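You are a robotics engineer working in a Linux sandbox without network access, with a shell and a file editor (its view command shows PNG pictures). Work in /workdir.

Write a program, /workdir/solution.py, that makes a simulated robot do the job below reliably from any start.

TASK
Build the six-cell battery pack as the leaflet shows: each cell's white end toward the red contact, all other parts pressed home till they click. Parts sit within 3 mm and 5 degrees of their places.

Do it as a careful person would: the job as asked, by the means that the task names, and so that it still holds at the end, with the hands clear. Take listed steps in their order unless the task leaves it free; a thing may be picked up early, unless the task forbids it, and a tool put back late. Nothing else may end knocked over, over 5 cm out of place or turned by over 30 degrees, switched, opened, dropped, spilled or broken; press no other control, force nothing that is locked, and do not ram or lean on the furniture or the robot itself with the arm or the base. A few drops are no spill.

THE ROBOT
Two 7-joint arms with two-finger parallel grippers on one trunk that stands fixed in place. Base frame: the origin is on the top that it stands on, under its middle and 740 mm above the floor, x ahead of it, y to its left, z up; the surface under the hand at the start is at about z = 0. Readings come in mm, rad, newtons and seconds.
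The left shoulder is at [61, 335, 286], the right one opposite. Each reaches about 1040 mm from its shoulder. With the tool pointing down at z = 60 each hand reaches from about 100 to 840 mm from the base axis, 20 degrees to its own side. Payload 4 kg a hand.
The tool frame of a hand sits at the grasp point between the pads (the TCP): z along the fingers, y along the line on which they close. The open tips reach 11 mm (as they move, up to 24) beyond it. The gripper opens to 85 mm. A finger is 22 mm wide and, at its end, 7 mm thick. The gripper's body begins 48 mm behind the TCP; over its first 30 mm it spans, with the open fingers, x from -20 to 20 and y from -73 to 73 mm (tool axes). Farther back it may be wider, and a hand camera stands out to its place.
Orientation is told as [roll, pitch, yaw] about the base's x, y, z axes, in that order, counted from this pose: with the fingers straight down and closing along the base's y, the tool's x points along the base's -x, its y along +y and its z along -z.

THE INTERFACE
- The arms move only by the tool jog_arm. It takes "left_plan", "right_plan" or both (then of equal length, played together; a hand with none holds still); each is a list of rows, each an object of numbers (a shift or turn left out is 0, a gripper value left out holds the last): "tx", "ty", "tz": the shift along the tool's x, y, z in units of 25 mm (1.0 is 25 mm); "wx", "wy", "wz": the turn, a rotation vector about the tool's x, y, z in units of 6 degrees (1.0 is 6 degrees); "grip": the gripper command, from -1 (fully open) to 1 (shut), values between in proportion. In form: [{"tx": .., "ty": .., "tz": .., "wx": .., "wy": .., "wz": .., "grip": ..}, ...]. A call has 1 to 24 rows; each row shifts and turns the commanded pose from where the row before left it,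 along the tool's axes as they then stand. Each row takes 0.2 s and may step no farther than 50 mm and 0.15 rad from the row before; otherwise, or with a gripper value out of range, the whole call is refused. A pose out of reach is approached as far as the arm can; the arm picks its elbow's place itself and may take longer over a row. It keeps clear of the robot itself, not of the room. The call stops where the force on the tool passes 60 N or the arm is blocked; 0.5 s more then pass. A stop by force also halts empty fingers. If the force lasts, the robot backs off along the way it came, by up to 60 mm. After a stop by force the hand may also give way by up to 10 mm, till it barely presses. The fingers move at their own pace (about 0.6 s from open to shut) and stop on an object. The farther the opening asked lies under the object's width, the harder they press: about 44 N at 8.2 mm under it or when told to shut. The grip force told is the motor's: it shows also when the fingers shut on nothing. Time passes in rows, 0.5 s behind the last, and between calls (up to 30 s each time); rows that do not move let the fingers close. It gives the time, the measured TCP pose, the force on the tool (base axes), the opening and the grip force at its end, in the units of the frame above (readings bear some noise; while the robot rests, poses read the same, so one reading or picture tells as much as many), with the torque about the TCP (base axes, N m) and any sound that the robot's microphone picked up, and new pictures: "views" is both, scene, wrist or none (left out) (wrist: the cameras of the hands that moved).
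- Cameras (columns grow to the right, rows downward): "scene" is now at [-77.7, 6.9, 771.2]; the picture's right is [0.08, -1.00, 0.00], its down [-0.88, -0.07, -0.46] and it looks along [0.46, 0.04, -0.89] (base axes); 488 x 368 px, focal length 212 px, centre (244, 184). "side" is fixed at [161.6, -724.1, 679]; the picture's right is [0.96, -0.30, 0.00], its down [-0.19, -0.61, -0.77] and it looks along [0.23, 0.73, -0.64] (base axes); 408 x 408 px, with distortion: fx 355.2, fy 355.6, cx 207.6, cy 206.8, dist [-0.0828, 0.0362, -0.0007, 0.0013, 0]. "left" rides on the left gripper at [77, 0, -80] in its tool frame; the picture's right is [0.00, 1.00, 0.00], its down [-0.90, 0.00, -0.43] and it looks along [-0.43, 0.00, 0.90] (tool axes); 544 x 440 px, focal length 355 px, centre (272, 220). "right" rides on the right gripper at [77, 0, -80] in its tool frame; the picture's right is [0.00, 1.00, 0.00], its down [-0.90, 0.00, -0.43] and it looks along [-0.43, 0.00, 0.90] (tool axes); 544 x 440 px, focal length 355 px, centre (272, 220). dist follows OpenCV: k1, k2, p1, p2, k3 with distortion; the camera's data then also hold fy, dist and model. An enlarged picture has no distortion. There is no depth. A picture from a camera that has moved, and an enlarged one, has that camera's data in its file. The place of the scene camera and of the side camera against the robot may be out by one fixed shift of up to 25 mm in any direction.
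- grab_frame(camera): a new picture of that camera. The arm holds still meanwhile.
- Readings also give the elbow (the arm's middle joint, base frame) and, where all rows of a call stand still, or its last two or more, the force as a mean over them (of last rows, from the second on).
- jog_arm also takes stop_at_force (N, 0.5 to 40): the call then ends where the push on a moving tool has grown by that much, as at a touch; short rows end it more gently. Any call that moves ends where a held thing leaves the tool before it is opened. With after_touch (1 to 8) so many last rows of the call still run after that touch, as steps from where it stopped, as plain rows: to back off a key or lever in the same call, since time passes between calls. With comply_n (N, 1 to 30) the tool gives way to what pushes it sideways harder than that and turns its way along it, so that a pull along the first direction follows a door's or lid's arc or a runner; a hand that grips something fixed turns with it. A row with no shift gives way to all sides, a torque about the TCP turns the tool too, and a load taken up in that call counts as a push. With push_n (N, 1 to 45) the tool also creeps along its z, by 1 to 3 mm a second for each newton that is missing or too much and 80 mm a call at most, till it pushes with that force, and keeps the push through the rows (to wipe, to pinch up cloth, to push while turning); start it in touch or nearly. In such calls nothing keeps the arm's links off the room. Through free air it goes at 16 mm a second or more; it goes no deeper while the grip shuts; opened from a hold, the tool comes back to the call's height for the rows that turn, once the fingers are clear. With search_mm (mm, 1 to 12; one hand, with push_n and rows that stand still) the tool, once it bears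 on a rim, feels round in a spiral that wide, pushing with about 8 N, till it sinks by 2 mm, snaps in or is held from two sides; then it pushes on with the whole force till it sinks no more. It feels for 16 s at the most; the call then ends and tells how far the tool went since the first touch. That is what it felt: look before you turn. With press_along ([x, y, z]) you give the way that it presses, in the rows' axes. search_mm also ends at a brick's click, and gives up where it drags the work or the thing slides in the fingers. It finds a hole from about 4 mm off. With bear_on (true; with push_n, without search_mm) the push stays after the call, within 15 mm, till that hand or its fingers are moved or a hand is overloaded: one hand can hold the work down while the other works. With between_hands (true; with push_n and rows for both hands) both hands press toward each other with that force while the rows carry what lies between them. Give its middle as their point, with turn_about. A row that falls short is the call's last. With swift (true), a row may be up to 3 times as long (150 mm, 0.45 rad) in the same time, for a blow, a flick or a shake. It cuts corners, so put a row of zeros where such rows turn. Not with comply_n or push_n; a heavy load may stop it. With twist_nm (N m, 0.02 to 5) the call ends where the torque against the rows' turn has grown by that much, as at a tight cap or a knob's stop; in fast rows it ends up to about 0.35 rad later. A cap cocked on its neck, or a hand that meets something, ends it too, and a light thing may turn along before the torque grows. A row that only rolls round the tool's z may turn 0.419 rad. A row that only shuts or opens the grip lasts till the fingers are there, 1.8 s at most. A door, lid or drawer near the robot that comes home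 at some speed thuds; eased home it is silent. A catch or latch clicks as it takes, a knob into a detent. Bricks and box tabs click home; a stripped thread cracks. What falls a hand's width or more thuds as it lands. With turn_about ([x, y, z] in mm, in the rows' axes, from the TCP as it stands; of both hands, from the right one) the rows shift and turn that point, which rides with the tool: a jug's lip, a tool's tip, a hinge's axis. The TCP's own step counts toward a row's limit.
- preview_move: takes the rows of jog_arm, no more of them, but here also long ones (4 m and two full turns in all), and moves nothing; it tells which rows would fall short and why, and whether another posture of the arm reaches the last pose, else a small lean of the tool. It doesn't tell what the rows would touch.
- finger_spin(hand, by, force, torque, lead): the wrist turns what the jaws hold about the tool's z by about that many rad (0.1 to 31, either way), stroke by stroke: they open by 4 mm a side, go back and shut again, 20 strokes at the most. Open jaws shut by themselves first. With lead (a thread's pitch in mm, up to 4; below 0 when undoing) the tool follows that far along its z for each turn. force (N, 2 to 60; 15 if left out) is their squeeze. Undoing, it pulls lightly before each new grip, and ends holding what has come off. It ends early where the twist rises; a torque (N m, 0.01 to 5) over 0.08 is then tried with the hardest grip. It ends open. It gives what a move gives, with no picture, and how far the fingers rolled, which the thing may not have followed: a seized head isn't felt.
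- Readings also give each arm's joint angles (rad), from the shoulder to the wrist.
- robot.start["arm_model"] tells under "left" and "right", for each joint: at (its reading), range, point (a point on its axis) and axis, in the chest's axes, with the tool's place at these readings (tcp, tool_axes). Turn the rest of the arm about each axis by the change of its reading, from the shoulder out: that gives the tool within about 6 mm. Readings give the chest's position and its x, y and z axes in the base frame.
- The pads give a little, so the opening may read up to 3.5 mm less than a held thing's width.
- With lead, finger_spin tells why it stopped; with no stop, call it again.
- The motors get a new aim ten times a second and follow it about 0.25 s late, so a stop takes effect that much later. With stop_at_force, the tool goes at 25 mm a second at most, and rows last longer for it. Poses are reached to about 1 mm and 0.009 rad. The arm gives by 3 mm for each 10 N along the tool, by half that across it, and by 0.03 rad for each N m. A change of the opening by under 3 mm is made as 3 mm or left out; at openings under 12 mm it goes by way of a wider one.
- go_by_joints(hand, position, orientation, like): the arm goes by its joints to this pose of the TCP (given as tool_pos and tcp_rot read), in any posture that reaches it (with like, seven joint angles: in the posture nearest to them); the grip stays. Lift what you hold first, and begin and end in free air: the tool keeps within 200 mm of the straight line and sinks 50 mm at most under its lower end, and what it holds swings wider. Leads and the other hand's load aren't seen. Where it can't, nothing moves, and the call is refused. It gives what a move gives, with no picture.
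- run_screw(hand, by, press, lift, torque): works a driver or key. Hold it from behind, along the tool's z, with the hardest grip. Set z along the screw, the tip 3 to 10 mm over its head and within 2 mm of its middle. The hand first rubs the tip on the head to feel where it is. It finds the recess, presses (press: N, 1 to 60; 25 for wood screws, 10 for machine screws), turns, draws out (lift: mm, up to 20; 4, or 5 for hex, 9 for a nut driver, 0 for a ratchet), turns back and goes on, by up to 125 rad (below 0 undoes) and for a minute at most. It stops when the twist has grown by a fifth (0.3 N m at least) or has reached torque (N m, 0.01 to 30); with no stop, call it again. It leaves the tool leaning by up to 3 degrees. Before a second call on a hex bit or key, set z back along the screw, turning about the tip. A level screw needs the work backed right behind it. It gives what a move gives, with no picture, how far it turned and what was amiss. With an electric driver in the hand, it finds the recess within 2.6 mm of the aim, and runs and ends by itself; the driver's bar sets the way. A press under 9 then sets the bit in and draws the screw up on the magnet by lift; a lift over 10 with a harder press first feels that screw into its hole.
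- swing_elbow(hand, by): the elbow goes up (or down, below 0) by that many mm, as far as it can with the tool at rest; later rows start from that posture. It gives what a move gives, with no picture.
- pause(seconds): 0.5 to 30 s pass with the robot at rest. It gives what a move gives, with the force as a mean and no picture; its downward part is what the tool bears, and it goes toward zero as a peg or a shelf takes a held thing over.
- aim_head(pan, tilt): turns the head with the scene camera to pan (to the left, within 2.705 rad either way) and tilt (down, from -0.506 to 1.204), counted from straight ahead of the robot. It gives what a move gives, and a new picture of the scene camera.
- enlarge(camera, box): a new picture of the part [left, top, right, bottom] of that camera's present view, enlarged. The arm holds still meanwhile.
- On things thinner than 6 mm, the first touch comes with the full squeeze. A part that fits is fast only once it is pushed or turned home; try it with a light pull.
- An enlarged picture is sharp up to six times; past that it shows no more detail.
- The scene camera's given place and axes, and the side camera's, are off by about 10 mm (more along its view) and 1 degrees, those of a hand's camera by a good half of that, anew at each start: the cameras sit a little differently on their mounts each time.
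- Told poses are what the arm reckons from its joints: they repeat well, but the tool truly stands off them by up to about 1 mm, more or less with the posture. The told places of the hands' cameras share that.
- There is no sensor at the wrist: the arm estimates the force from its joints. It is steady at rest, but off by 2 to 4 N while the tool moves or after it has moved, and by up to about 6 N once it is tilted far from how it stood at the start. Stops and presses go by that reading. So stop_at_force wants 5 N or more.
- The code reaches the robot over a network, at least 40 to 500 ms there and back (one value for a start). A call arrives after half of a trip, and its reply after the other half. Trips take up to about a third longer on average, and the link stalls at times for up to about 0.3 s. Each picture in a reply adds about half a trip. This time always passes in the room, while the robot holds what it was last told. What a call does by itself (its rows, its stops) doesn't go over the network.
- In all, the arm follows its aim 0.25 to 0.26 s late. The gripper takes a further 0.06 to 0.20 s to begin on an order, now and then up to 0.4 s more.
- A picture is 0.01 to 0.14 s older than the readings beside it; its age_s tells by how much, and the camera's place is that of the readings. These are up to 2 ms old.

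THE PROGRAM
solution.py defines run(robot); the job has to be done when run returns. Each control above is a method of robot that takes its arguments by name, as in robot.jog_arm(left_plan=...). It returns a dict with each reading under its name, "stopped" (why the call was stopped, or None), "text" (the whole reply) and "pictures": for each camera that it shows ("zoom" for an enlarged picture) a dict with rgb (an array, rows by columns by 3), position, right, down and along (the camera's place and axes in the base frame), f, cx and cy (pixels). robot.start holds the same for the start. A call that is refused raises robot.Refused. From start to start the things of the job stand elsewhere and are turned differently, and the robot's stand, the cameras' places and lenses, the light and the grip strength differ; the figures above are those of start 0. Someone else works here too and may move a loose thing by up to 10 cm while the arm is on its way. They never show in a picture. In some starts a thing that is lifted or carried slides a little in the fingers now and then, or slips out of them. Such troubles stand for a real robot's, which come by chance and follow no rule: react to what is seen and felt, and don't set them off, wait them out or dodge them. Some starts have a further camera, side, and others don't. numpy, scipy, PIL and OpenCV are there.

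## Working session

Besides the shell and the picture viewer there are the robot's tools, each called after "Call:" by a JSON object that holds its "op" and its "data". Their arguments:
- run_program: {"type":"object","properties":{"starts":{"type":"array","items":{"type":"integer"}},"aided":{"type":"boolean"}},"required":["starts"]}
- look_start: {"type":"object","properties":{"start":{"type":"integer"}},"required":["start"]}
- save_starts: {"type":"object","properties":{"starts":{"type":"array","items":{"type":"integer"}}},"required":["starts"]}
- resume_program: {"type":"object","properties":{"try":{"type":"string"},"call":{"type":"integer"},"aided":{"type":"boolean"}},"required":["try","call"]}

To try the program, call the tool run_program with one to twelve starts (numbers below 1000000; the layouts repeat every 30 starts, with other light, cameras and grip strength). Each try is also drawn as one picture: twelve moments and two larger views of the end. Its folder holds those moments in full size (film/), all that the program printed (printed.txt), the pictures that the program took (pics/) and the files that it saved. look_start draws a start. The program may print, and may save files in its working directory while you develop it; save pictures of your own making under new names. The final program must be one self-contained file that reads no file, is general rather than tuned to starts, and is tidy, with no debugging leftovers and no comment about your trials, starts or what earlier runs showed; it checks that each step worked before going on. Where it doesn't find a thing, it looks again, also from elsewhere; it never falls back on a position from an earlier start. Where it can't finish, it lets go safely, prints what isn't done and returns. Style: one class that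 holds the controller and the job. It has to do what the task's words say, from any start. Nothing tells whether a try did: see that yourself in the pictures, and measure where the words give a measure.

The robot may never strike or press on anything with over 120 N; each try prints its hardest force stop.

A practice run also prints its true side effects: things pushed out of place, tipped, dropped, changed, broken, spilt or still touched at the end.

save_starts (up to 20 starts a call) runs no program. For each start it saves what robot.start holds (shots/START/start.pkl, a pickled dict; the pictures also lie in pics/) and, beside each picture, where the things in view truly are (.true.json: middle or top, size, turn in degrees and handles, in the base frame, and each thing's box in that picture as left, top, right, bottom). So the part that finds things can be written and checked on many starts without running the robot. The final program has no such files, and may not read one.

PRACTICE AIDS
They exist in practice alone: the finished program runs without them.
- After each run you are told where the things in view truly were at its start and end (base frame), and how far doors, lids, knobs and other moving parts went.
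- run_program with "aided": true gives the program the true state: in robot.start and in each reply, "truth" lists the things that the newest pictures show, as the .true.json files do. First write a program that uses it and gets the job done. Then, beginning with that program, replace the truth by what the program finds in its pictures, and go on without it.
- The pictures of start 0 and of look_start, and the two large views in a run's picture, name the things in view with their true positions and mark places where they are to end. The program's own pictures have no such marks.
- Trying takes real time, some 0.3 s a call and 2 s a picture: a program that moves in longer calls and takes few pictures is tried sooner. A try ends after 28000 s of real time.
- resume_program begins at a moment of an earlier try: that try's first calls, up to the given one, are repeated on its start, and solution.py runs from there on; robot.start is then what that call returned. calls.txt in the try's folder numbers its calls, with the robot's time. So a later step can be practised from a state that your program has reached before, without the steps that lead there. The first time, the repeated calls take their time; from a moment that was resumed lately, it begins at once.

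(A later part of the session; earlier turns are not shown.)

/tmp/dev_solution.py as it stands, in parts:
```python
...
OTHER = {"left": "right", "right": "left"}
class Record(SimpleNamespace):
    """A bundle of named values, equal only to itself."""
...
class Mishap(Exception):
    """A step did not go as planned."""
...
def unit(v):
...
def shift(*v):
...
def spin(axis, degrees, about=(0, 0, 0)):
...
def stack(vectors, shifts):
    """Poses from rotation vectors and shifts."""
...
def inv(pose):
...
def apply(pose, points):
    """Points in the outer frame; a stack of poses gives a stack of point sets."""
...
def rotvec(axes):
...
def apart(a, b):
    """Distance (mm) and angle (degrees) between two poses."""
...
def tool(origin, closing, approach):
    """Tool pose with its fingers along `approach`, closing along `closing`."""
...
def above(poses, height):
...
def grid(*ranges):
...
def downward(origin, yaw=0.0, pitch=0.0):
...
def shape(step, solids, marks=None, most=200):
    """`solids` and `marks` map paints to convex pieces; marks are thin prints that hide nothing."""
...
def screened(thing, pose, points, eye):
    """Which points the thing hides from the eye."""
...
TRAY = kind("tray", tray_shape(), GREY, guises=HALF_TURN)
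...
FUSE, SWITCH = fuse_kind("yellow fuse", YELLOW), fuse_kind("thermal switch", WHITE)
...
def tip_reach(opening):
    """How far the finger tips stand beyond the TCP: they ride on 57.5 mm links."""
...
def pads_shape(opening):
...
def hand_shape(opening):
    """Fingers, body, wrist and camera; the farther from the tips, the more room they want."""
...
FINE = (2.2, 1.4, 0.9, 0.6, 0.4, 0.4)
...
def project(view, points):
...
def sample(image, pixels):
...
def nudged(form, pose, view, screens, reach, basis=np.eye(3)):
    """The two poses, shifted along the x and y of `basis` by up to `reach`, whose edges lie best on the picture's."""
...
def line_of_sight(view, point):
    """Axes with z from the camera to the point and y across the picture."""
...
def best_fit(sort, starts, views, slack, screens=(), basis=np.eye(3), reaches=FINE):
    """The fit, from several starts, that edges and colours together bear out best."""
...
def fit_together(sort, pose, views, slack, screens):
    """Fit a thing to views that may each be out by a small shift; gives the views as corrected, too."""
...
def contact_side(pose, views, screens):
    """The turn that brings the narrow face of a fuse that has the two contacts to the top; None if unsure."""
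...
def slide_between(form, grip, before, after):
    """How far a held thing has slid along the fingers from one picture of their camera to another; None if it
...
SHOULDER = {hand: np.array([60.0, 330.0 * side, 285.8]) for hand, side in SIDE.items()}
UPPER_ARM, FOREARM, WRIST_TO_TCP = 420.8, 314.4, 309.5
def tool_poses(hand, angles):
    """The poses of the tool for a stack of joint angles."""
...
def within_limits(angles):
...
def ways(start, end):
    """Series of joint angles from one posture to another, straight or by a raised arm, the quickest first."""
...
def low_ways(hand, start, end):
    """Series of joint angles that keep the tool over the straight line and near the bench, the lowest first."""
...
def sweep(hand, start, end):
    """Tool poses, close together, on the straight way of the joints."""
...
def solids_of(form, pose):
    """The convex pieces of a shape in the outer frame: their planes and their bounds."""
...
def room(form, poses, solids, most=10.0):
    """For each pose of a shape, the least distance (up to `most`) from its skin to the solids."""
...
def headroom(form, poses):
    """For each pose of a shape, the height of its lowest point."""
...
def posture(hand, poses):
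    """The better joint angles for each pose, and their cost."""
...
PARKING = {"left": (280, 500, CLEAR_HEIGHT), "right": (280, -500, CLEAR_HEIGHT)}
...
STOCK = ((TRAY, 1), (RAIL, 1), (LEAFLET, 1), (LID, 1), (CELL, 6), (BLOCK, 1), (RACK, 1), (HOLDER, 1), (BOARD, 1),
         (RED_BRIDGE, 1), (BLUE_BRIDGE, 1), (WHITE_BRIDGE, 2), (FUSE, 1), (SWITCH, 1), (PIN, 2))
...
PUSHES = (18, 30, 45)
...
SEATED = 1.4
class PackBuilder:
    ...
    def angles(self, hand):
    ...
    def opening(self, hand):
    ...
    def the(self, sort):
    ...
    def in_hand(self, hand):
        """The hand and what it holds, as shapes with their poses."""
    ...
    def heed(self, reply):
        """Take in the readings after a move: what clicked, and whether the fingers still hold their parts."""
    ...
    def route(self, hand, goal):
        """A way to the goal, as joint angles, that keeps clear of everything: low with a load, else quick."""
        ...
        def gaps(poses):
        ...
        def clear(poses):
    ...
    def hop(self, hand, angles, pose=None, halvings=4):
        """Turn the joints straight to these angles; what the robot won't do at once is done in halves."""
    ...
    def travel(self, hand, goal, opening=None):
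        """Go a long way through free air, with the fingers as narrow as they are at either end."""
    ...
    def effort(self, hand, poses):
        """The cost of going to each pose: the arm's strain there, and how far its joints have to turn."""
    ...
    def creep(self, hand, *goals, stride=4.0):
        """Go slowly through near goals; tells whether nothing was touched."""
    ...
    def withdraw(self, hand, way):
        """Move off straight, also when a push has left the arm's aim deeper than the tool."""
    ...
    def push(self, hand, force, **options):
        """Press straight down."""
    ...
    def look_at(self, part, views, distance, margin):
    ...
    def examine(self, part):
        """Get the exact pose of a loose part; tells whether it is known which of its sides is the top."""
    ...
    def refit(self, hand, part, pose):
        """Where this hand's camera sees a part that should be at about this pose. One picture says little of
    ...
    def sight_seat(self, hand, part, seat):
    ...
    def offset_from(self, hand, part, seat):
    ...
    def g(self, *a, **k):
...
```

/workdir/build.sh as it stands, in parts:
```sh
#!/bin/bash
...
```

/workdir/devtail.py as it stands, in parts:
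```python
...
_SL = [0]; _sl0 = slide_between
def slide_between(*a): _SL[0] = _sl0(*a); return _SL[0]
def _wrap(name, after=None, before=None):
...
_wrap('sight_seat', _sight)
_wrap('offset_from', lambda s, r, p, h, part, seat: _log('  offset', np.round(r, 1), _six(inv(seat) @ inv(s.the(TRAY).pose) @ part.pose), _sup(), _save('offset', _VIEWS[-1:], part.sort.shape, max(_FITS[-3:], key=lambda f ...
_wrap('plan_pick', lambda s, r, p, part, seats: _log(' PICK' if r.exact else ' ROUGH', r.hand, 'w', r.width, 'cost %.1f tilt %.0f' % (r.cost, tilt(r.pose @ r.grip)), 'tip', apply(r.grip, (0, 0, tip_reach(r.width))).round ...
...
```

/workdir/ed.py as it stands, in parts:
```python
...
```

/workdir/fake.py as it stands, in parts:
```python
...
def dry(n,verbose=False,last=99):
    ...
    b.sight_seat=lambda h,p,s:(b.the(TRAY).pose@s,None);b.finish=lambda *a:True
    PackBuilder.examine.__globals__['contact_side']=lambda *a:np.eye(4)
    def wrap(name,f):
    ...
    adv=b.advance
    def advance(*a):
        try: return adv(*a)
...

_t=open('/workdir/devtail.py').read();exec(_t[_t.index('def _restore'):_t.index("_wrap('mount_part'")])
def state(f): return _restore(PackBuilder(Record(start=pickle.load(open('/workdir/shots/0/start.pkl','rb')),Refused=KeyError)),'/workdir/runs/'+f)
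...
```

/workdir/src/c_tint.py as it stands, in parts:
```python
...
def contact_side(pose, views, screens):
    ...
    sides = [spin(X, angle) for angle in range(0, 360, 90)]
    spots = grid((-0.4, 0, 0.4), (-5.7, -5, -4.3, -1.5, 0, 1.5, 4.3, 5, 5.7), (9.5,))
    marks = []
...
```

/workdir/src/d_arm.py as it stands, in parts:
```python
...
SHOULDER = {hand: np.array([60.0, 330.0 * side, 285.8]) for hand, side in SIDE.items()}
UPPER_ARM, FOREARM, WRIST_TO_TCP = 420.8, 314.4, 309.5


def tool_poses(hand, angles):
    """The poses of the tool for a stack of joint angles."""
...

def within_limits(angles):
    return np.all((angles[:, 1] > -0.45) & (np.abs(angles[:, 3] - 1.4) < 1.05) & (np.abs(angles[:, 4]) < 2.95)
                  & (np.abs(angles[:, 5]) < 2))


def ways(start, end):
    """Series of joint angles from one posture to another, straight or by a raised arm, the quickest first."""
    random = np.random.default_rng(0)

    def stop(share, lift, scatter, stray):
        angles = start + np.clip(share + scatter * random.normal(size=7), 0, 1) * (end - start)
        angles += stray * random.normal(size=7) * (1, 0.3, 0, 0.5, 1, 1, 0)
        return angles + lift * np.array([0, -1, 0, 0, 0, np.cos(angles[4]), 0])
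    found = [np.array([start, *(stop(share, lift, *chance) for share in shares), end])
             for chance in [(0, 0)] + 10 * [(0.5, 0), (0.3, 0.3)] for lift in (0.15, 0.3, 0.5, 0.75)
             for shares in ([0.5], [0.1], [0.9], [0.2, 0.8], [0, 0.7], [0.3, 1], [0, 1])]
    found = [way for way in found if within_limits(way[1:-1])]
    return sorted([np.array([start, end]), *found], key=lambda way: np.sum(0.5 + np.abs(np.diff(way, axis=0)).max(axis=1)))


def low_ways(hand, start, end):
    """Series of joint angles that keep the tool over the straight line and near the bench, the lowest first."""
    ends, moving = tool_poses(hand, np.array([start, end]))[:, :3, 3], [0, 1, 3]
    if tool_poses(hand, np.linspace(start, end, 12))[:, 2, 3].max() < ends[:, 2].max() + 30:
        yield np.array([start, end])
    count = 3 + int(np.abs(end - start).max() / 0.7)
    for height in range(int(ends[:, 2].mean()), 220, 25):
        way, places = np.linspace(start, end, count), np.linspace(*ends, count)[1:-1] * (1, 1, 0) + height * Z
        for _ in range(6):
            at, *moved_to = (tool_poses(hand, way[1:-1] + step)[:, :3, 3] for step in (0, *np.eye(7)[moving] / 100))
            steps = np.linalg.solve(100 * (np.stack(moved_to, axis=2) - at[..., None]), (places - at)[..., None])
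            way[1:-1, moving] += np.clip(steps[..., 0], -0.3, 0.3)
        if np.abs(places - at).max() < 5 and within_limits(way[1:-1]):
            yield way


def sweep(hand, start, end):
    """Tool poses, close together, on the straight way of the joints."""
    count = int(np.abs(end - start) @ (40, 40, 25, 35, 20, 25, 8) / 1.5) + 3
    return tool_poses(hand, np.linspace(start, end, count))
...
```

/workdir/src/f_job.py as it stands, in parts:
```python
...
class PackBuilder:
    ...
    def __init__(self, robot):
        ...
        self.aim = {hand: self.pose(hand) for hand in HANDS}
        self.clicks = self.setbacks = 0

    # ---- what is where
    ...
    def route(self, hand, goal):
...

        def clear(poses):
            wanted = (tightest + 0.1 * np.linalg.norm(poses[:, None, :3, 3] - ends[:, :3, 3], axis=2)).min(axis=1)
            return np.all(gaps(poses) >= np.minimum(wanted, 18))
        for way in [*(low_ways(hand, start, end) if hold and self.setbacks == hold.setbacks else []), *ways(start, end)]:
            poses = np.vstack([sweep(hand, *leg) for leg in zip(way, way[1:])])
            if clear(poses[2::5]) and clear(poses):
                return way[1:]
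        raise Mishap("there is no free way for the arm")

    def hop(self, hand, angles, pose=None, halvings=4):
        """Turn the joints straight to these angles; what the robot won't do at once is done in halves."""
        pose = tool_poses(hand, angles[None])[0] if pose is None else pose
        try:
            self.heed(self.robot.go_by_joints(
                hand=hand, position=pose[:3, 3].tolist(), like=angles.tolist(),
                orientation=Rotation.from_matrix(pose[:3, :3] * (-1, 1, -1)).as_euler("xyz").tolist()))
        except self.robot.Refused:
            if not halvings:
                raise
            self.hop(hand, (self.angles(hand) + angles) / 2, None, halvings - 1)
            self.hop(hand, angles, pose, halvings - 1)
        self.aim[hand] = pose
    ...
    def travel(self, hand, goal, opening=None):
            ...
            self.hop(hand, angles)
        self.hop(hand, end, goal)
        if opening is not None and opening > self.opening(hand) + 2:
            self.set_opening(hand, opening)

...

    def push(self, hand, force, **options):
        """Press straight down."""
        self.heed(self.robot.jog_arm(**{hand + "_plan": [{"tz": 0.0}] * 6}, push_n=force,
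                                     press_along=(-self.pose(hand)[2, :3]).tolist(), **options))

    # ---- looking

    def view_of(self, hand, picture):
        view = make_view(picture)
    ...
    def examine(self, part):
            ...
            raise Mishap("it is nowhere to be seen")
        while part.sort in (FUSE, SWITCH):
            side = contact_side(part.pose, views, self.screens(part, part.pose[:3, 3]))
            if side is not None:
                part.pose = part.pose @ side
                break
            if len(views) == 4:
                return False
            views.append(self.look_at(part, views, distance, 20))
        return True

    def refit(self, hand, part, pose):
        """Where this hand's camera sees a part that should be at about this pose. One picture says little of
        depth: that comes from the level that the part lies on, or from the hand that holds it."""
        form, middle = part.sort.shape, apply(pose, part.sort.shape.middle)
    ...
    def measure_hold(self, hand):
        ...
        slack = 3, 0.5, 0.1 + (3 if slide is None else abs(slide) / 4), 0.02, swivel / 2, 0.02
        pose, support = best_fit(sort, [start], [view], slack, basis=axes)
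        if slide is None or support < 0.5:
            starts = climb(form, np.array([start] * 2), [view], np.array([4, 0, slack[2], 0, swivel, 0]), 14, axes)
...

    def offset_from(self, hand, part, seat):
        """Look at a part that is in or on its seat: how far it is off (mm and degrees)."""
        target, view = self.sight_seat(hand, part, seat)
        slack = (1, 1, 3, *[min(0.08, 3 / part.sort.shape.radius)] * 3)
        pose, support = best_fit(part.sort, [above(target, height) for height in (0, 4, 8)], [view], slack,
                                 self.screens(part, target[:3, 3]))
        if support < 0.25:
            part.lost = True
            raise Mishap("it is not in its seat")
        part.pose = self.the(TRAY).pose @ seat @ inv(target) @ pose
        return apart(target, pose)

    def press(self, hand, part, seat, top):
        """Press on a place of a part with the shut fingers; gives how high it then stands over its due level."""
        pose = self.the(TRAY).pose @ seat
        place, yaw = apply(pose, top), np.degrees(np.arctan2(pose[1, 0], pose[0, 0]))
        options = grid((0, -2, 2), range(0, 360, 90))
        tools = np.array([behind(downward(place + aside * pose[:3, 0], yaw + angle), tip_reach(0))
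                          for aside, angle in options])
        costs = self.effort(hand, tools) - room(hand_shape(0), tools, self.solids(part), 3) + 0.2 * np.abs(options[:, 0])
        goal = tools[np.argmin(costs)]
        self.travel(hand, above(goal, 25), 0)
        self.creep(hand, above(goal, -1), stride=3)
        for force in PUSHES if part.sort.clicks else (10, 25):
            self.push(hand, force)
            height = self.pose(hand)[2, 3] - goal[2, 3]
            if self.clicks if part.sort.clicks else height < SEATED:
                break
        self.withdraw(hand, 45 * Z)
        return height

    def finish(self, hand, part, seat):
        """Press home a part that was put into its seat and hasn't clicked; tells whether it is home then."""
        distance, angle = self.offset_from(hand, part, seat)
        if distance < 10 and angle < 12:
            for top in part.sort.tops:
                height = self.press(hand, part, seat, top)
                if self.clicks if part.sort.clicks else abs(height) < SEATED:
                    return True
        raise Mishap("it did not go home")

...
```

```bash
cd /workdir && ./show.sh 024_start3 11 12 | grep -v " go " | cut -c1-150 | head -22; cd runs/024_start3; python ../../mont.py $(ls o07[0-3]*.jpg) -c 4 -s 0.6
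```

```text
 867.2 PART 11 thermal switch
 886.2 locate True [299.4 -244.3 3. -11.7 89.4 11.7] moved [1.4 89.5] sup 0.93 like 0.75 o067
 898.2 examine True o068
 898.2 PICK left w 19.0 cost 2.3 tilt 0 tip [2.2 0. -10.7] appr [1. 0. 0.]
 907.5 refit l [-0.8 1.2 0.] [0. 0. -0.1] (64 63 63) o069
 911.7 shut l 18.9
 913.2 hold l w 19.0 slide 0.0 moved [1.1 -0.3 0.7] [-0. -6.3 -0.3] (70) o070
 913.2 HANDOVER from left w 19.0 cost 4.0 tip [6. 0. 2.5] at [360. -160. 80.]
 928.0 refit r [0.6 0.4 1.6] [-0.7 -0.1 0.5] (66 66 62) o071
 932.8 shut r 18.9
 945.1 hold r w 19.0 slide 0.0 moved [1.3 -0.1 1.] [-0.2 10.7 -0.1] (61) o072
 945.1 INSERT right
 955.8 sight r [1.5 0.8 -1.] [-0.1 0. 0.1] (50 75 74) o073
 958.7 cmd r [420.8, 175.0, 57.2] F [-1.5, -1.5, 3.2] w 18.9 stopped in row 5 (right hand): the force on the tool changed
 960.4 creep r False [-1.9 -0.4 -10.5 -0.3 -0.1 -0.1]
 960.4 cmd r {'push_n': 12, 'search_mm': 3} [416.2, 174.4, 56.9] F [0.6, -1.8, 7.0] w 18.9 the right tool went since the first touch: [-4.8, -0.7, -0.
 979.5 MISHAP 74 Mishap('it caught on the rim of its seat') 
 979.5 INSERT right
 980.5 sight r [1.4 1.5 -1.2] [-0.1 0.1 -0.] (76 72 55) o075
 983.4 cmd r [420.6, 176.1, 57.3] F [-0.7, -2.6, 1.1] w 18.9 stopped in row 4 (right hand): the force on the tool changed
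 984.8 creep r False [-2.2 -0.3 -10.7 -0.2 -0.1 0.]
 984.8 cmd r {'push_n': 12, 'search_mm': 3} [416.9, 174.5, 56.9] F [1.1, -6.5, 8.4] w 18.9 the right tool went since the first touch: [-4.0, -1.6, -0.
```

View /workdir/v/a.png

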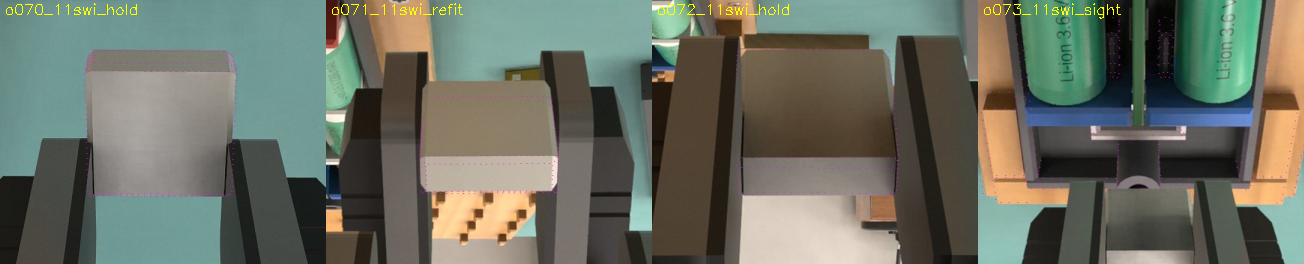

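```bash
cd /workdir && ./build.sh final && cat > t1.py <<'E'
from fake import *
import glob
np.set_printoptions(precision=1,suppress=True,linewidth=160)
for f in sorted(glob.glob('runs/024*/o*hold.pkl')):
    d=pickle.load(open(f,'rb'));sw=np.degrees(rotvec(inv(d['after'])@d['before']))[1]
    if abs(sw)<2.5: continue
    b,V,p,d=dump(f[5:-4]);v=V[0];sort=next(s for s,_ in STOCK if s.name==d['sort']);form=sort.shape
    start=v.tool@inv(d['before']);axes=line_of_sight(v,apply(start,form.middle));s=''
    for sl in (0.1,0.6):
      for swv in (0.02,0.15):
        r=best_fit(sort,[start,*nudged(form,start,v,(),3,axes)],[v],(3,.5,sl,.02,swv,.02),basis=axes)
        s+=' | %3.0f %5.1f %4.1f'%(100*r[1],np.degrees(rotvec(inv(v.tool)@r[0]@d['before']))[1],(apply(r[0],form.middle)-apply(start,form.middle))@axes[:,2])
    print(f[14:-9],'%.1f'%sw,s)
E
python t1.py
```

```text
16/o011_01bri -4.4  |  47   0.6 -0.0 |  53   6.1 -0.0 |  48   0.6 -0.1 |  55   6.2 -0.1
16/o025_03bri 4.7  |  81   0.2  0.0 |  81   0.2  0.0 |  83   0.1  0.3 |  83   0.1  0.2
16/o074_11swi 2.6  |  94  -0.3  0.0 |  94  -0.4  0.0 |  94  -0.3  0.3 |  94  -0.3  0.2
16/o083_12fus -11.4  |  89   0.3  0.0 |  89   0.5  0.0 |  99   0.0  0.7 |  99   0.1  0.7
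2/o117_15pin -2.7  |  69  -0.6 -0.0 |  77  -2.7  0.0 |  73  -0.6 -0.1 |  77  -2.7  0.0
3/o070_11swi -6.3  |  68  -0.2  0.0 |  72  -6.3  0.0 |  68  -0.2  0.1 |  71  -6.4  0.2
3/o072_11swi 10.7  |  52   0.9  0.0 |  61  10.8 -0.0 |  52   1.0  0.1 |  61  10.7 -0.0
5/o118_14pin -2.7  |  78  -0.7 -0.0 |  83  -2.6  0.0 |  79  -0.8 -0.1 |  83  -2.7  0.0
6/o009_01bri 4.1  |  96   3.7  0.0 | 100   6.3  0.0 |  97   3.6  0.3 |  99   6.3  0.3
6/o086_11swi -6.8  |  64  -0.5 -0.0 |  62  14.2  0.0 |  65  -0.4 -0.1 |  62  14.0  0.3
6/o088_11swi 10.1  |  51   0.3  0.0 |  63  10.1  0.0 |  52   0.4  0.4 |  66  10.2  0.2
8/o006_00bri 2.9  |  78   1.9  0.0 |  78   2.1  0.0 |  79   2.0  0.3 |  78   2.3  0.5
```

```bash
cd /workdir && cat > t1.py <<'E'
from fake import *
import glob
np.set_printoptions(precision=1,suppress=True,linewidth=160)
rows=[]
for f in ['024_start3/o070','024_start3/o072','024_start6/o086','024_start6/o088']:
    b,V,p,d=dump(f);v=V[0];sort=next(s for s,_ in STOCK if s.name==d['sort']);form=sort.shape
    start=v.tool@inv(d['before']);mid=apply(start,form.middle);axes=line_of_sight(v,mid);R=[]
    for dz in (-3,-1.5,0,1.5,3):
      for sw in range(-15,16,3):
        s0=shift(dz*axes[:,2])@spin(v.tool[:3,1],sw,mid)@start
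        r=best_fit(sort,nudged(form,s0,v,(),3,axes),[v],(3,.5,.1,.02,.02,.02),basis=axes,reaches=FINE[2:]);R.append((r[1],dz,sw,r[0]))
    R.sort(key=lambda r:-r[0]);print(f,[(round(r[0]*100),r[1],r[2]) for r in R[:8]])
    rows.append([pic(v,form,R[0][3])[40:400,90:450],pic(v)[40:400,90:450]])
save([rows[0]+rows[1],rows[2]+rows[3]])
E
python t1.py
```

```text
024_start3/o070 [(80, 0, -9), (72, 0, -3), (71, 0, -6), (68, 0, 0), (67, -1.5, -6), (67, 0, 3), (67, 1.5, 0), (67, 1.5, -3)]
024_start3/o072 [(75, -1.5, 9), (74, 0, 12), (71, -1.5, 12), (71, -3, 9), (69, 1.5, 12), (69, 3, 3), (69, 3, 0), (69, 1.5, 15)]
024_start6/o086 [(71, -1.5, -6), (66, -1.5, -3), (66, -1.5, -9), (65, -3, -6), (64, 0, -9), (63, 1.5, 9), (63, 1.5, 12), (63, -1.5, 0)]
024_start6/o088 [(68, 3, 3), (67, 1.5, 3), (67, -3, 6), (67, 3, 0), (66, -3, 9), (66, 3, 15), (65, -3, 12), (65, 1.5, 0)]
```

View /workdir/v/a.png

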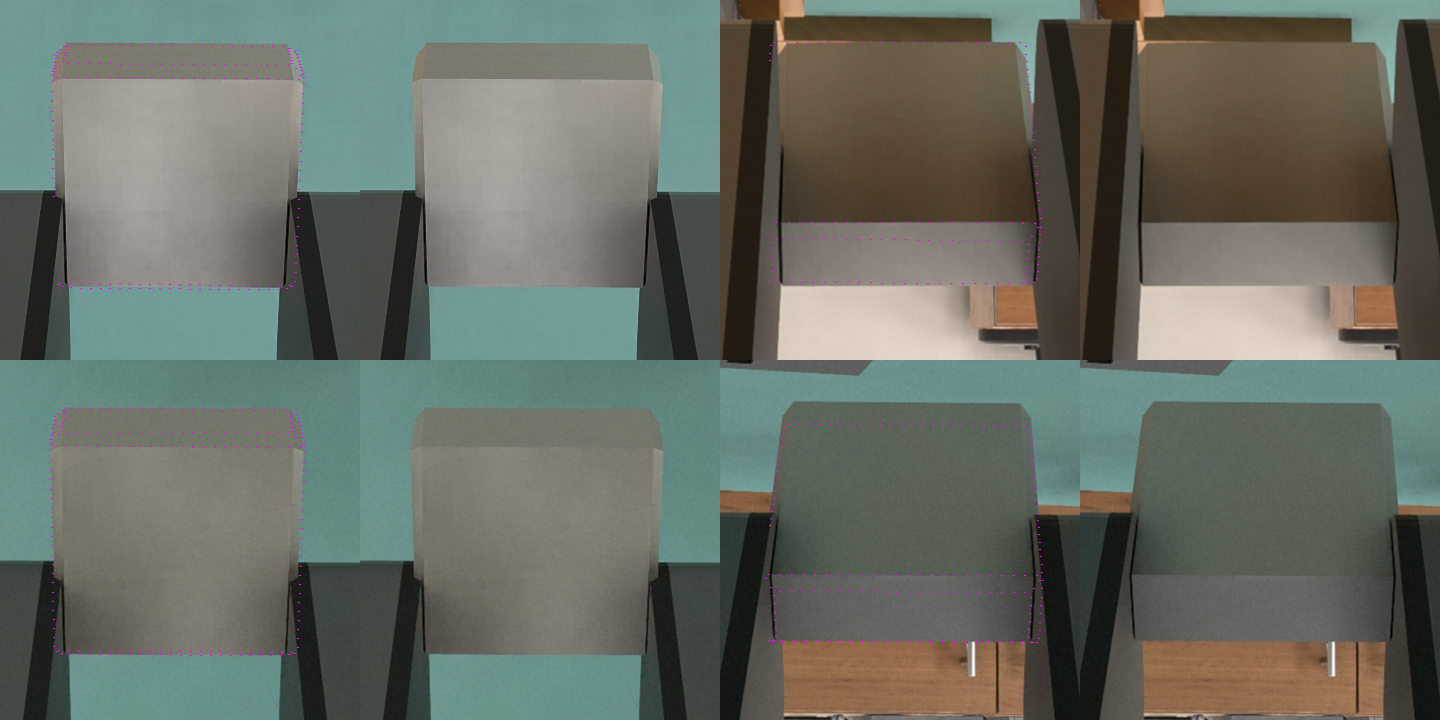

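```bash
cd /workdir && ./show.sh 024_start6 11 12 | grep -E "locate|examine|refit" | cut -c1-130; python mont.py runs/024_start3/o068*.jpg $(ls runs/024_start6/*11swi_exam.jpg | head -3) -c 2 -s 0.6
```

```text
1109.2 locate True [367.1 -159.8 9.6 133. 21.2 -73.6] moved [1.5 91.] sup 0.72 like 0.67 o076
1109.2 examine True o077
1126.1 refit r [-0.6 -0.2 -0.] [-0.1 0.1 -0.4] (97 97 97) o078
1156.2 locate True [200. -0.5 3. -46.5 81. 46.5] moved [1.2 0.2] sup 0.95 like 0.73 o080
1169.9 examine False o081
1192.0 refit l [-0.5 -0.8 -0.1] [0.1 -0. 0.1] (87 87 87) o082
1220.5 locate True [200.5 -29. 3. -46.4 81.1 46.4] moved [1.3 0.3] sup 0.84 like 0.67 o083
1220.5 examine True o084
1233.0 refit l [-0.8 0.3 -0.] [-0. -0. -0.1] (72 73 72) o085
1253.4 refit r [0.3 0.7 2.3] [-0.6 -0.2 0.1] (59 59 54) o087
1325.0 locate True [420.6 84.5 22.7 69.3 -69.3 -69.3] moved [0.9 90.] sup 0.90 like 0.35 o093
1333.6 examine False o094
1351.6 refit l [0.5 0.4 -0.] [0. -0. 0.2] (70 89 53) o095
1397.1 locate True [315.5 147.9 3. 90.6 -52.5 90.6] moved [9.3 54.9] sup 0.92 like 0.72 o096
1397.1 examine True o097
1406.9 refit r [-0.1 -0.4 -0.] [0. 0. -0.] (92 92 92) o098
1462.0 locate True [316.3 147.1 3. 46.5 81. -46.5] moved [1.6 14.1] sup 0.79 like 0.69 o101
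1468.4 examine True o102
1486.0 refit r [-0.8 -0.3 -0.] [0. 0. -0.1] (96 96 96) o103
1544.8 locate True [221.2 -143.2 3. -120.8 13. 120.8] moved [1.3 7.1] sup 0.87 like 0.68 o107
1544.8 examine True o108
1552.2 refit l [-0.5 0.7 -0.1] [-0. -0. -0.1] (86 86 86) o109
1573.5 refit r [0.1 0.2 0.6] [0.1 0. -0.1] (95 95 59) o111
```

View /workdir/v/a.png

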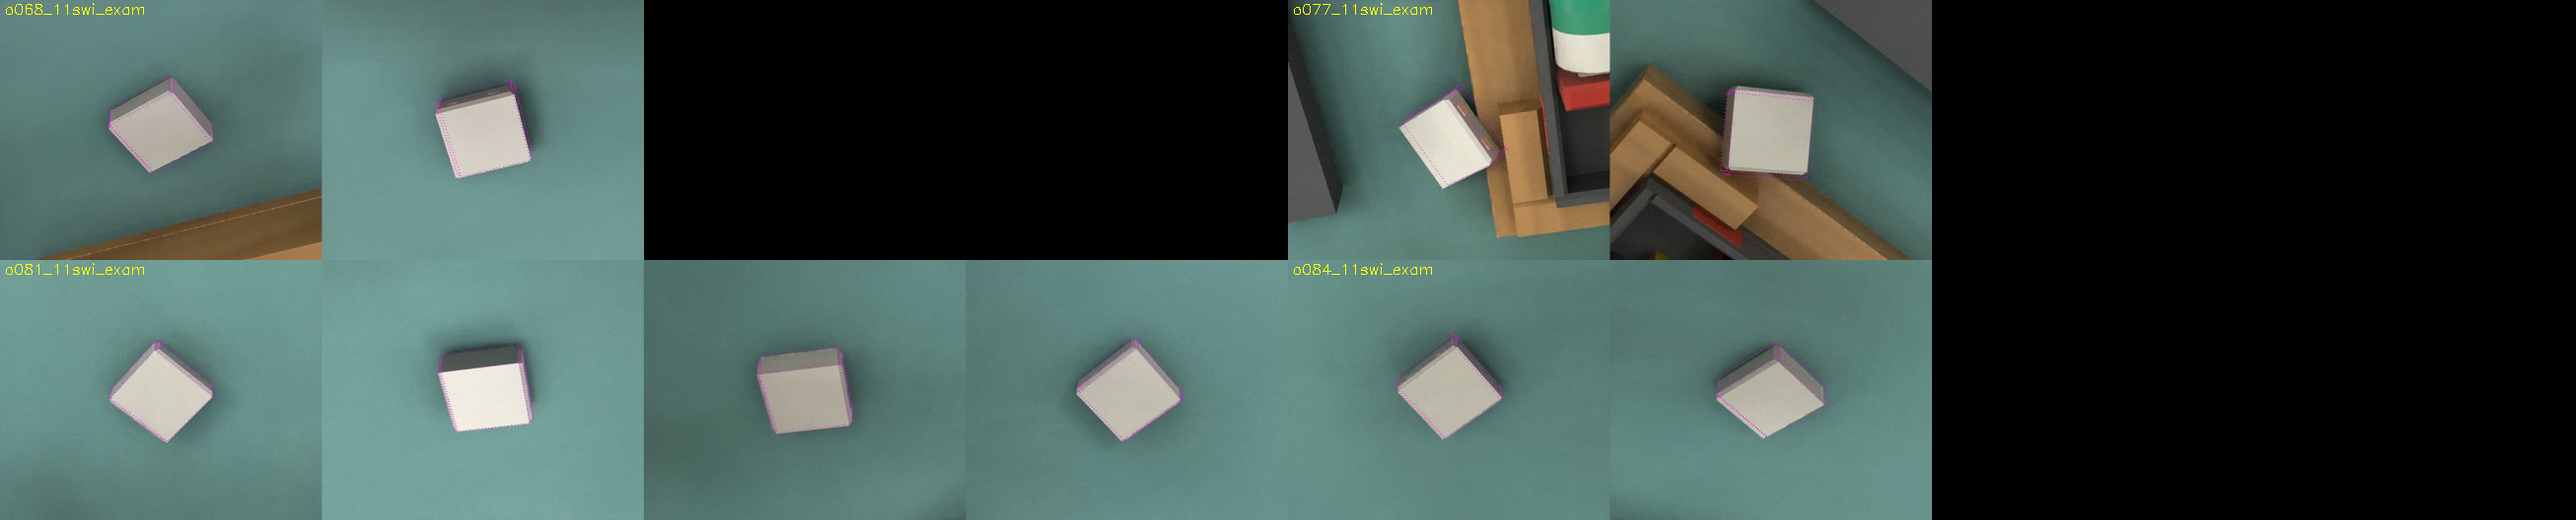

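```bash
cd /workdir && cat > t1.py <<'E'
from fake import *
import glob
out=[]
for f in sorted(glob.glob('runs/02[0-4]*/o*swi_locate.pkl')+glob.glob('runs/02[0-4]*/o*fus_locate.pkl')):
    if '022_start2/' in f and int(f.split('/o')[1][:3])>76: continue
    try: b,V,p,d=dump(f[5:-4])
    except Exception as e: continue
    pose=d['after']
    for a in (0,180):
        P=pose@spin(X,a)
        for v in V:
            fc=unit(v.pose[:3,3]-apply(P,(0,0,9.5)))@P[:3,2]
            if fc>0.2:
                G=np.stack([*np.meshgrid(np.arange(-4,4.01,.2),np.arange(-10.4,10.41,.2),indexing='ij')],-1);G=np.dstack([G,np.full(G.shape[:2],9.5)])
                out.append((f[5:-4],d['sort'],fc,sample(v.rgb,project(v,apply(P,G.reshape(-1,3))).reshape(*G.shape[:2],2))))
pickle.dump(out,open('/tmp/ends.pkl','wb'));print(len(out))
ims=[]
for k,(f,s,fc,im) in enumerate(out):
    im=np.clip(im*(150/np.median(im.max(2))),0,255).astype(np.uint8);im=cv2.resize(im,None,fx=1.4,fy=1.4);cv2.putText(im,'%d %.1f'%(k,fc),(1,9),0,.35,(255,0,0),1);ims.append(im)
while len(ims)%9: ims.append(0*ims[0])
save([ims[i:i+9] for i in range(0,len(ims),9)])
E
python t1.py
```

```text
64
```

View /workdir/v/a.png

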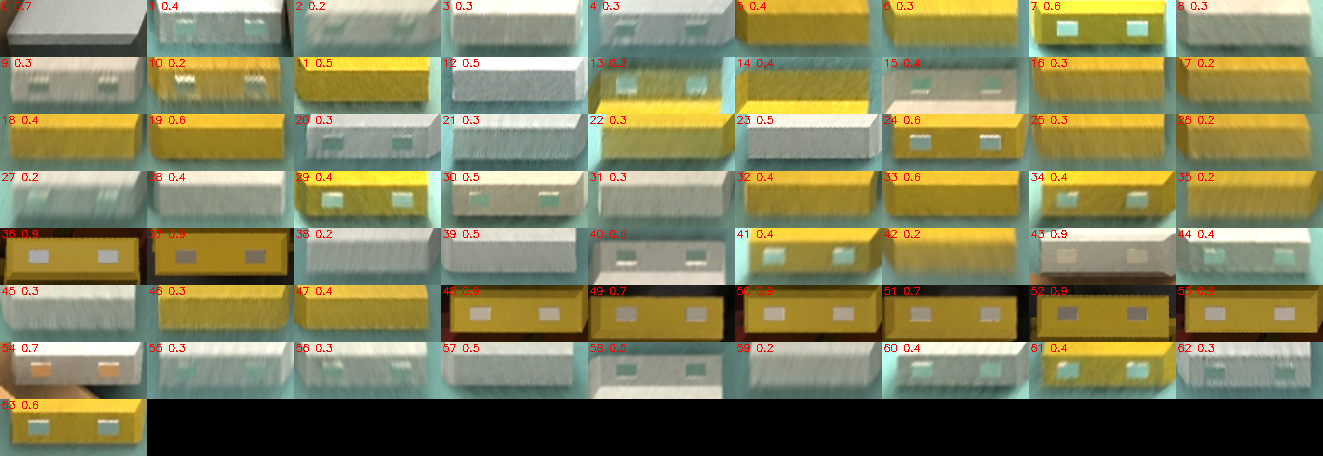

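```bash
cd /workdir && cat > t1.py <<'E'
import pickle,numpy as np
out=pickle.load(open('/tmp/ends.pkl','rb'))
pos={1,2,4,7,9,10,13,15,20,24,27,29,30,34,36,37,40,41,43,44,48,49,50,51,52,53,54,55,56,58,60,61,62,63}
ys=np.arange(-10.4,10.41,.2);xs=np.arange(-4,4.01,.2)
def stat(im):
    L=np.log(im.astype(float)+8)[np.abs(xs)<1.7]
    def m(c,h): return L[:,np.abs(ys-c)<h].mean(1)
    dl=m(-5,1)-(m(-2.2,.6)+m(-7.6,.6))/2;dr=m(5,1)-(m(2.2,.6)+m(7.6,.6))/2
    s=np.mean(np.sum(dl*dr,1));return np.sign(s)*np.sqrt(abs(s))
print('pos',sorted((round(stat(o[3]),3),round(o[2],1)) for k,o in enumerate(out) if k in pos).__repr__().replace('np.float64','').replace('(','').replace(')','')[:330])
print('neg',sorted(((round(stat(o[3]),3),round(o[2],1)) for k,o in enumerate(out) if k not in pos),reverse=True).__repr__().replace('np.float64','').replace('(','').replace(')','')[:200])
E
python t1.py
```

```text
pos [0.091, 0.3, 0.136, 0.9, 0.179, 0.2, 0.179, 0.5, 0.185, 0.4, 0.187, 0.3, 0.201, 0.4, 0.202, 0.2, 0.21, 0.3, 0.216, 0.4, 0.228, 0.4, 0.233, 0.3, 0.273, 0.5, 0.274, 0.3, 0.305, 0.3, 0.317, 0.7, 0.343, 0.6, 0.479, 0.2, 0.603, 0.2, 0.74, 0.4, 0.743, 0.4, 0.784, 0.4, 0.797, 0.9, 0.826, 0.7, 0.836, 0.9, 0.842, 0.7, 0.842, 0.9, 0.842, 
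neg [0.027, 0.7, 0.026, 0.2, 0.015, 0.3, 0.014, 0.3, 0.013, 0.2, 0.012, 0.3, 0.01, 0.3, 0.007, 0.6, 0.004, 0.3, 0.0, 0.2, -0.003, 0.6, -0.006, 0.4, -0.006, 0.3, -0.007, 0.2, -0.008, 0.5, -0.008, 0.5, -0.0
```

```bash
cd /workdir && cat > e1.py <<'E'
from ed import *
between(T,'''    spots = grid((-0.4, 0, 0.4), (-5.7''','''def slide_between(''','''    spots = grid(np.linspace(-1.6, 1.6, 17), (-7.6, -5, -2.2, 2.2, 5, 7.6), np.linspace(-0.5, 0.5, 6))
    spots = np.column_stack([spots[:, 0], spots[:, 1] + spots[:, 2], np.full(len(spots), 9.5)])
    marks = np.full(4, np.nan)
    for (k, side), view in itertools.product(enumerate(sides), views):
        points, eye = apply(pose @ side, spots), view.pose[:3, 3]
        if unit(eye - points.mean(axis=0)) @ (pose @ side)[:3, 2] > 0.25 and not any(
                screened(*screen, points, eye).any() for screen in screens + view.screens):
            shades = np.log(sample(view.rgb, project(view, points)[None]) + 8.0).reshape(17, 2, 3, 6, 3).mean(axis=3)
            left, right = np.moveaxis(shades[:, :, 1] - (shades[:, :, 0] + shades[:, :, 2]) / 2, 1, 0)
            marks[k] = np.fmax(marks[k], np.sqrt(max(3 * np.mean(left * right), 0)))
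    shown = np.sort(marks[~np.isnan(marks)])
    if len(shown) and shown[-1] > max(0.06, 2 * shown[:-1].max(initial=0)):
        return sides[np.nanargmax(marks)]
    return sides[np.argmax(np.isnan(marks))] if len(shown) == 3 and shown[-1] < 0.03 and np.isnan(marks[::2]).any() else None


''')
between(J,'''        while part.sort in (FUSE, SWITCH):''','''    def refit(''','''        while part.sort in (FUSE, SWITCH):
            screens = self.screens(part, part.pose[:3, 3])
            seen = fit_together(part.sort, part.pose, views, (0.1, 0.1, 0.1, 0.02, 0.02, 0.02), screens)
            side = contact_side(seen.pose, seen.views, screens)
            if side is not None:
                part.pose = part.pose @ side
                break
            if len(views) == 4:
                return False
            views.append(self.look_at(part, views, distance, 20))
        return True

''')
sub(J,'''        pose, support = best_fit(sort, [start], [view], slack, basis=axes)
''','''        pose, support = best_fit(sort, [start, *nudged(form, start, view, (), 2.4, axes)], [view], slack, basis=axes)
''')
sub('fake.py',"PackBuilder.examine.__globals__['contact_side']=lambda *a:np.eye(4)","PackBuilder.examine.__globals__.update(contact_side=lambda *a:np.eye(4),fit_together=lambda *a:Record(pose=0,views=0))")
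E
python e1.py && ./build.sh final && cat > t1.py <<'E'
from fake import *
np.set_printoptions(precision=2,suppress=True,linewidth=160)
s=state('024_start16/mishap085.pkl');h='left'
poses=np.array([downward(PARKING[h],y) for y in range(0,360,20)]);goal=poses[np.argmin(s.effort(h,poses))]
print(h,'from',s.pose(h)[:3,3],s.angles(h),'to',goal[:3,3],posture(h,goal),'other',s.pose(OTHER[h])[:3,3],bool(s.held[h]),s.opening(h))
solids=s.solids()+[x for sh in s.in_hand(OTHER[h]) for x in solids_of(*sh)]
print(s.pose(h)[:3,2],s.pose(OTHER[h])[:3,2],[(k,len(solids),x[1],x[2]) for k,x in enumerate(solids) if room(hand_shape(s.opening(h)),s.pose(h),[x],30)[0]<20])
for w in ways(s.angles(h),posture(h,goal)[0])[:3]:
    P=np.vstack([sweep(h,*l) for l in zip(w,w[1:])]);g=room(hand_shape(s.opening(h)),P,solids,30);k=g.argmin();print(len(w),g[[0,k,-1]],P[k,:3,3],k,len(P),headroom(hand_shape(s.opening(h)),P).min())
print([(x[1],x[2]) for x in s.keep_out[4:]])
E
python t1.py
```

```text
left from [382.4 223.   97. ] [-0.52  0.94  0.09  2.33  1.83 -1.19  0.16] to [280. 500. 320.] (array([-0.66, -0.06, -0.  ,  1.88,  0.  ,  1.33,  2.05]), np.float64(0.0)) other [406.6 142.2  99.7] False 26.0
[ 0.23 -0.88 -0.41] [-0.15  0.55 -0.82] []
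2 [  27.   -107.76   30.  ] [509.93 534.49  75.19] 40 121 12.18911568465326
3 [  27.   -116.06   30.  ] [513.33 556.66 117.58] 44 123 24.806602389801647
3 [  27.   -120.25   30.  ] [517.68 535.36 132.28] 42 124 33.9655630286202
[(array([  789.02, -1200.  ,     0.  ]), array([1092.02, 1200.  , 1000.  ])), (array([430.  , 407.74,   0.  ]), array([792.02, 910.74, 800.  ])), (array([ 252.36, -965.75,    0.  ]), array([ 796.68, -500.38,  120.  ])), (array([ 252.46, -965.75,    0.  ]), array([ 796.68, -635.38,  275.  ]))]
```

```bash
cd /workdir && cat > e1.py <<'E'
from ed import *
between(D,'''def within_limits(angles):''','''def low_ways(''','''def within_limits(angles):
    return np.all((angles >= JOINT_RANGE[0] - 0.3) & (angles <= JOINT_RANGE[1] + 0.1))


def raised_ways(start, end):
    """Series of joint angles from one posture to another, straight or by a raised arm, the quickest first."""
    def stop(share, lift):
        angles = start + share * (end - start)
        return angles + lift * np.array([0, -1, 0, 0, 0, np.cos(angles[4]), 0])
    found = [np.array([start, *(stop(share, lift) for share in shares), end]) for lift in (0.15, 0.3, 0.5, 0.75)
             for shares in ([0.5], [0.1], [0.9], [0.2, 0.8], [0, 0.7], [0.3, 1], [0, 1])]
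    found = [way for way in found if within_limits(way[1:-1])]
    return sorted([np.array([start, end]), *found], key=lambda way: np.sum(0.5 + np.abs(np.diff(way, axis=0)).max(axis=1)))


def roaming_way(start, end, free, random):
    """A way found by growing chains of free legs from both ends till they meet; None if they don't."""
    def nearest(chains, angles):
        return min(chains, key=lambda chain: np.abs(chain[-1] - angles) @ LEVERS)
    trees = [[start]], [[end]]
    for side in [0, 1] * 500:
        aim = random.uniform(*JOINT_RANGE)
        chain = nearest(trees[side], aim)
        step = chain[-1] + (aim - chain[-1]) * random.uniform(0.1, 0.5)
        if free(chain[-1], step):
            trees[side].append(chain + [step])
            other = nearest(trees[1 - side], step)
            if free(step, other[-1]):
                chain = (chain + [step] + other[::-1])[::1 - 2 * side]
                kept = [0]
                while kept[-1] < len(chain) - 1:
                    kept.append(next((k for k in range(len(chain) - 1, kept[-1] + 1, -1)
                                      if free(chain[kept[-1]], chain[k])), kept[-1] + 1))
                return np.array(chain)[kept]
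    return None


''')
sub(D,'''@ (40, 40, 25, 35, 20, 25, 8) / 1.5)''','''@ LEVERS)''')
sub(D,'''UPPER_ARM, FOREARM, WRIST_TO_TCP = 420.8, 314.4, 309.5
''','''UPPER_ARM, FOREARM, WRIST_TO_TCP = 420.8, 314.4, 309.5
JOINT_RANGE = np.array([(-1.3, -0.2, 0, 0.8, -2.6, -1.7, -2.7), (1.1, 1.1, 0, 2.35, 2.8, 1.9, 2.8)])
LEVERS = np.array([27, 27, 17, 23, 13, 17, 5])
''')
between(J,'''        def clear(poses):''','''    def hop(''','''        def clear(poses):
            wanted = (tightest + 0.1 * np.linalg.norm(poses[:, None, :3, 3] - ends[:, :3, 3], axis=2)).min(axis=1)
            return np.all(gaps(poses) >= np.minimum(wanted, 18))

        def free(*way):
            poses = np.vstack([sweep(hand, *leg) for leg in zip(way, way[1:])])
            return clear(poses[2::5]) and clear(poses)
        usual = [*(low_ways(hand, start, end) if hold else []), *raised_ways(start, end)]
        way = next((way for way in usual if free(*way)), None) if self.refusals < 2 else None
        way = roaming_way(start, end, free, self.random) if way is None else way
        if way is None:
            raise Mishap("there is no free way for the arm")
        return way[1:]

''')
sub(J,'''            if not halvings:
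                raise
''','''            if not halvings:
                self.refusals += 1
                raise
''')
sub(J,'''        self.hop(hand, end, goal)
''','''        self.hop(hand, end, goal)
        self.refusals = 0
''')
sub(J,'''        self.clicks = self.setbacks = 0
''','''        self.clicks = self.setbacks = self.refusals = 0
        self.random = np.random.default_rng(0)
''')
# pressing
between(J,'''    def push(self, hand, force, **options):''','''    # ---- looking''','''    def push(self, hand, force, **options):
        """Press straight down. The arm gives outward under a load, so it is driven a little toward its shoulder."""
        pose = self.pose(hand)
        way = unit((SHOULDER[hand] - pose[:3, 3]) * (1, 1, 0) / 1200 * (not options) - Z)
        self.heed(self.robot.jog_arm(**{hand + "_plan": [{"tz": 0.0}] * 6}, push_n=force,
                                     press_along=(way @ pose[:3, :3]).tolist(), **options))

''')
between(J,'''    def offset_from(self, hand, part, seat):''','''    def advance(''','''    def offset_from(self, hand, part, seat):
        """Look at a part that is in or on its seat: the seat as seen, and how far the part is off (mm and degrees)."""
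        target, view = self.sight_seat(hand, part, seat)
        slack = (1, 1, 3, *[min(0.08, 3 / part.sort.shape.radius)] * 3)
        pose, support = best_fit(part.sort, [above(target, height) for height in (0, 4, 8)], [view], slack,
                                 self.screens(part, target[:3, 3]))
        if support < 0.25:
            part.lost = True
            raise Mishap("it is not in its seat")
        part.pose = self.the(TRAY).pose @ seat @ inv(target) @ pose
        return target, *apart(target, pose)

    def press(self, hand, part, pose, top):
        """Press on a place of a part with the shut fingers; gives how high it then stands over its due pose.
        A fuse is pressed with the rounded corner of the finger tips, to spare what stands beside it."""
        place, yaw = apply(pose, top), np.degrees(np.arctan2(pose[1, 0], pose[0, 0]))
        leans, angles = ((-18, 18), (0, 180)) if part.sort in (FUSE, SWITCH) else ((0,), (0, 90, 180, 270))
        tools = np.array([downward(place + 5 * Z, yaw + angle, lean) @ shift(6 * np.sign(lean), 0, 5 - tip_reach(0))
                          for angle, lean in grid(angles, leans)])
        goal = tools[np.argmin(self.effort(hand, tools) - room(hand_shape(0), above(tools, 3), self.solids(part), 3))]
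        self.travel(hand, above(goal, 25), 0)
        self.creep(hand, above(goal, -1), stride=3)
        for force in PUSHES if part.sort.clicks else (10, 25):
            self.push(hand, force)
            height = self.pose(hand)[2, 3] - goal[2, 3]
            if self.clicks if part.sort.clicks else height < SEATED:
                break
        self.withdraw(hand, 45 * Z)
        return height

    def finish(self, hand, part, seat):
        """Press home a part that was put into its seat and hasn't clicked; tells whether it is home then."""
        target, distance, angle = self.offset_from(hand, part, seat)
        target[2, 3] = seat[2, 3]
        if distance < 10 and angle < 12:
            for top in part.sort.tops:
                height = self.press(hand, part, target, top)
                if self.clicks if part.sort.clicks else abs(height) < SEATED:
                    return True
        raise Mishap("it did not go home")

''')
sub('devtail.py',"np.round(r, 1), _six(inv(seat)","np.round(r[1:], 1), _six(inv(seat)")
E
python e1.py && ./build.sh final && cat > t1.py <<'E'
from fake import *
np.set_printoptions(precision=2,suppress=True,linewidth=160)
s=state('024_start16/mishap085.pkl');h='left'
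poses=np.array([downward(PARKING[h],y) for y in range(0,360,20)]);goal=poses[np.argmin(s.effort(h,poses))]
for k in range(4):
    t=time.time();w=s.route(h,goal);print(time.time()-t,len(w),tool_poses(h,w)[:,:3,3].round().tolist())
for lean in (-18,0,18):
    P=downward(5*Z,0,lean)@shift(6*np.sign(lean),0,5-tip_reach(0));c=apply(P,pads_shape(0).corners);print(lean,c[c[:,2].argmin()])
E
python t1.py
```

```text
Traceback (most recent call last):
  File "/workdir/t1.py", line 6, in <module>
    t=time.time();w=s.route(h,goal);print(time.time()-t,len(w),tool_poses(h,w)[:,:3,3].round().tolist())
                    ~~~~~~~^^^^^^^^
  File "<string>", line 1314, in route
dev.Mishap: there is no free way for the arm
```

```bash
cd /workdir && cat > t1.py <<'E'
from fake import *
np.set_printoptions(precision=2,suppress=True,linewidth=160)
s=state('024_start16/mishap085.pkl');h='left'
solids=s.solids()+[x for sh in s.in_hand(OTHER[h]) for x in solids_of(*sh)];F=hand_shape(s.opening(h))
q=s.angles(h);print(tool_poses(h,q[None])[0],s.pose(h))
for j in range(7):
    for d in (-.1,.1):
        P=sweep(h,q,q+d*np.eye(7)[j]);print(j,d,room(F,P,solids,40)[[0,1,-1]],headroom(F,P)[[0,-1]])
E
python t1.py
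```

```text
[[  0.1   -0.97   0.24 382.94]
 [ -0.4   -0.26  -0.88 222.92]
 [  0.91  -0.01  -0.41  97.02]
 [  0.     0.     0.     1.  ]] [[  0.1   -0.97   0.23 382.4 ]
 [ -0.4   -0.26  -0.88 223.  ]
 [  0.91  -0.    -0.41  97.  ]
 [  0.     0.     0.     1.  ]]
0 -0.1 [27.   28.16 30.68] [77.05 77.05]
0 0.1 [27.   25.11  8.66] [77.05 77.05]
1 -0.1 [27.   24.92 20.99] [77.05 98.39]
1 0.1 [27.   28.19 23.9 ] [77.05 54.15]
2 -0.1 [27.   25.8  14.23] [ 77.05 100.44]
2 0.1 [27.   29.42 32.98] [77.05 55.45]
3 -0.1 [27.   21.44 -0.19] [77.05 64.29]
3 0.1 [27.   29.35 26.62] [77.05 90.59]
4 -0.1 [27.   23.3  16.64] [77.05 72.86]
4 0.1 [27.   30.45 30.93] [77.05 81.33]
5 -0.1 [27.   27.94 26.82] [ 77.05 107.26]
5 0.1 [27.   28.25 30.86] [77.05 48.25]
6 -0.1 [27.   27.3  27.72] [77.05 75.48]
6 0.1 [27.   27.42 28.43] [77.05 75.28]
```

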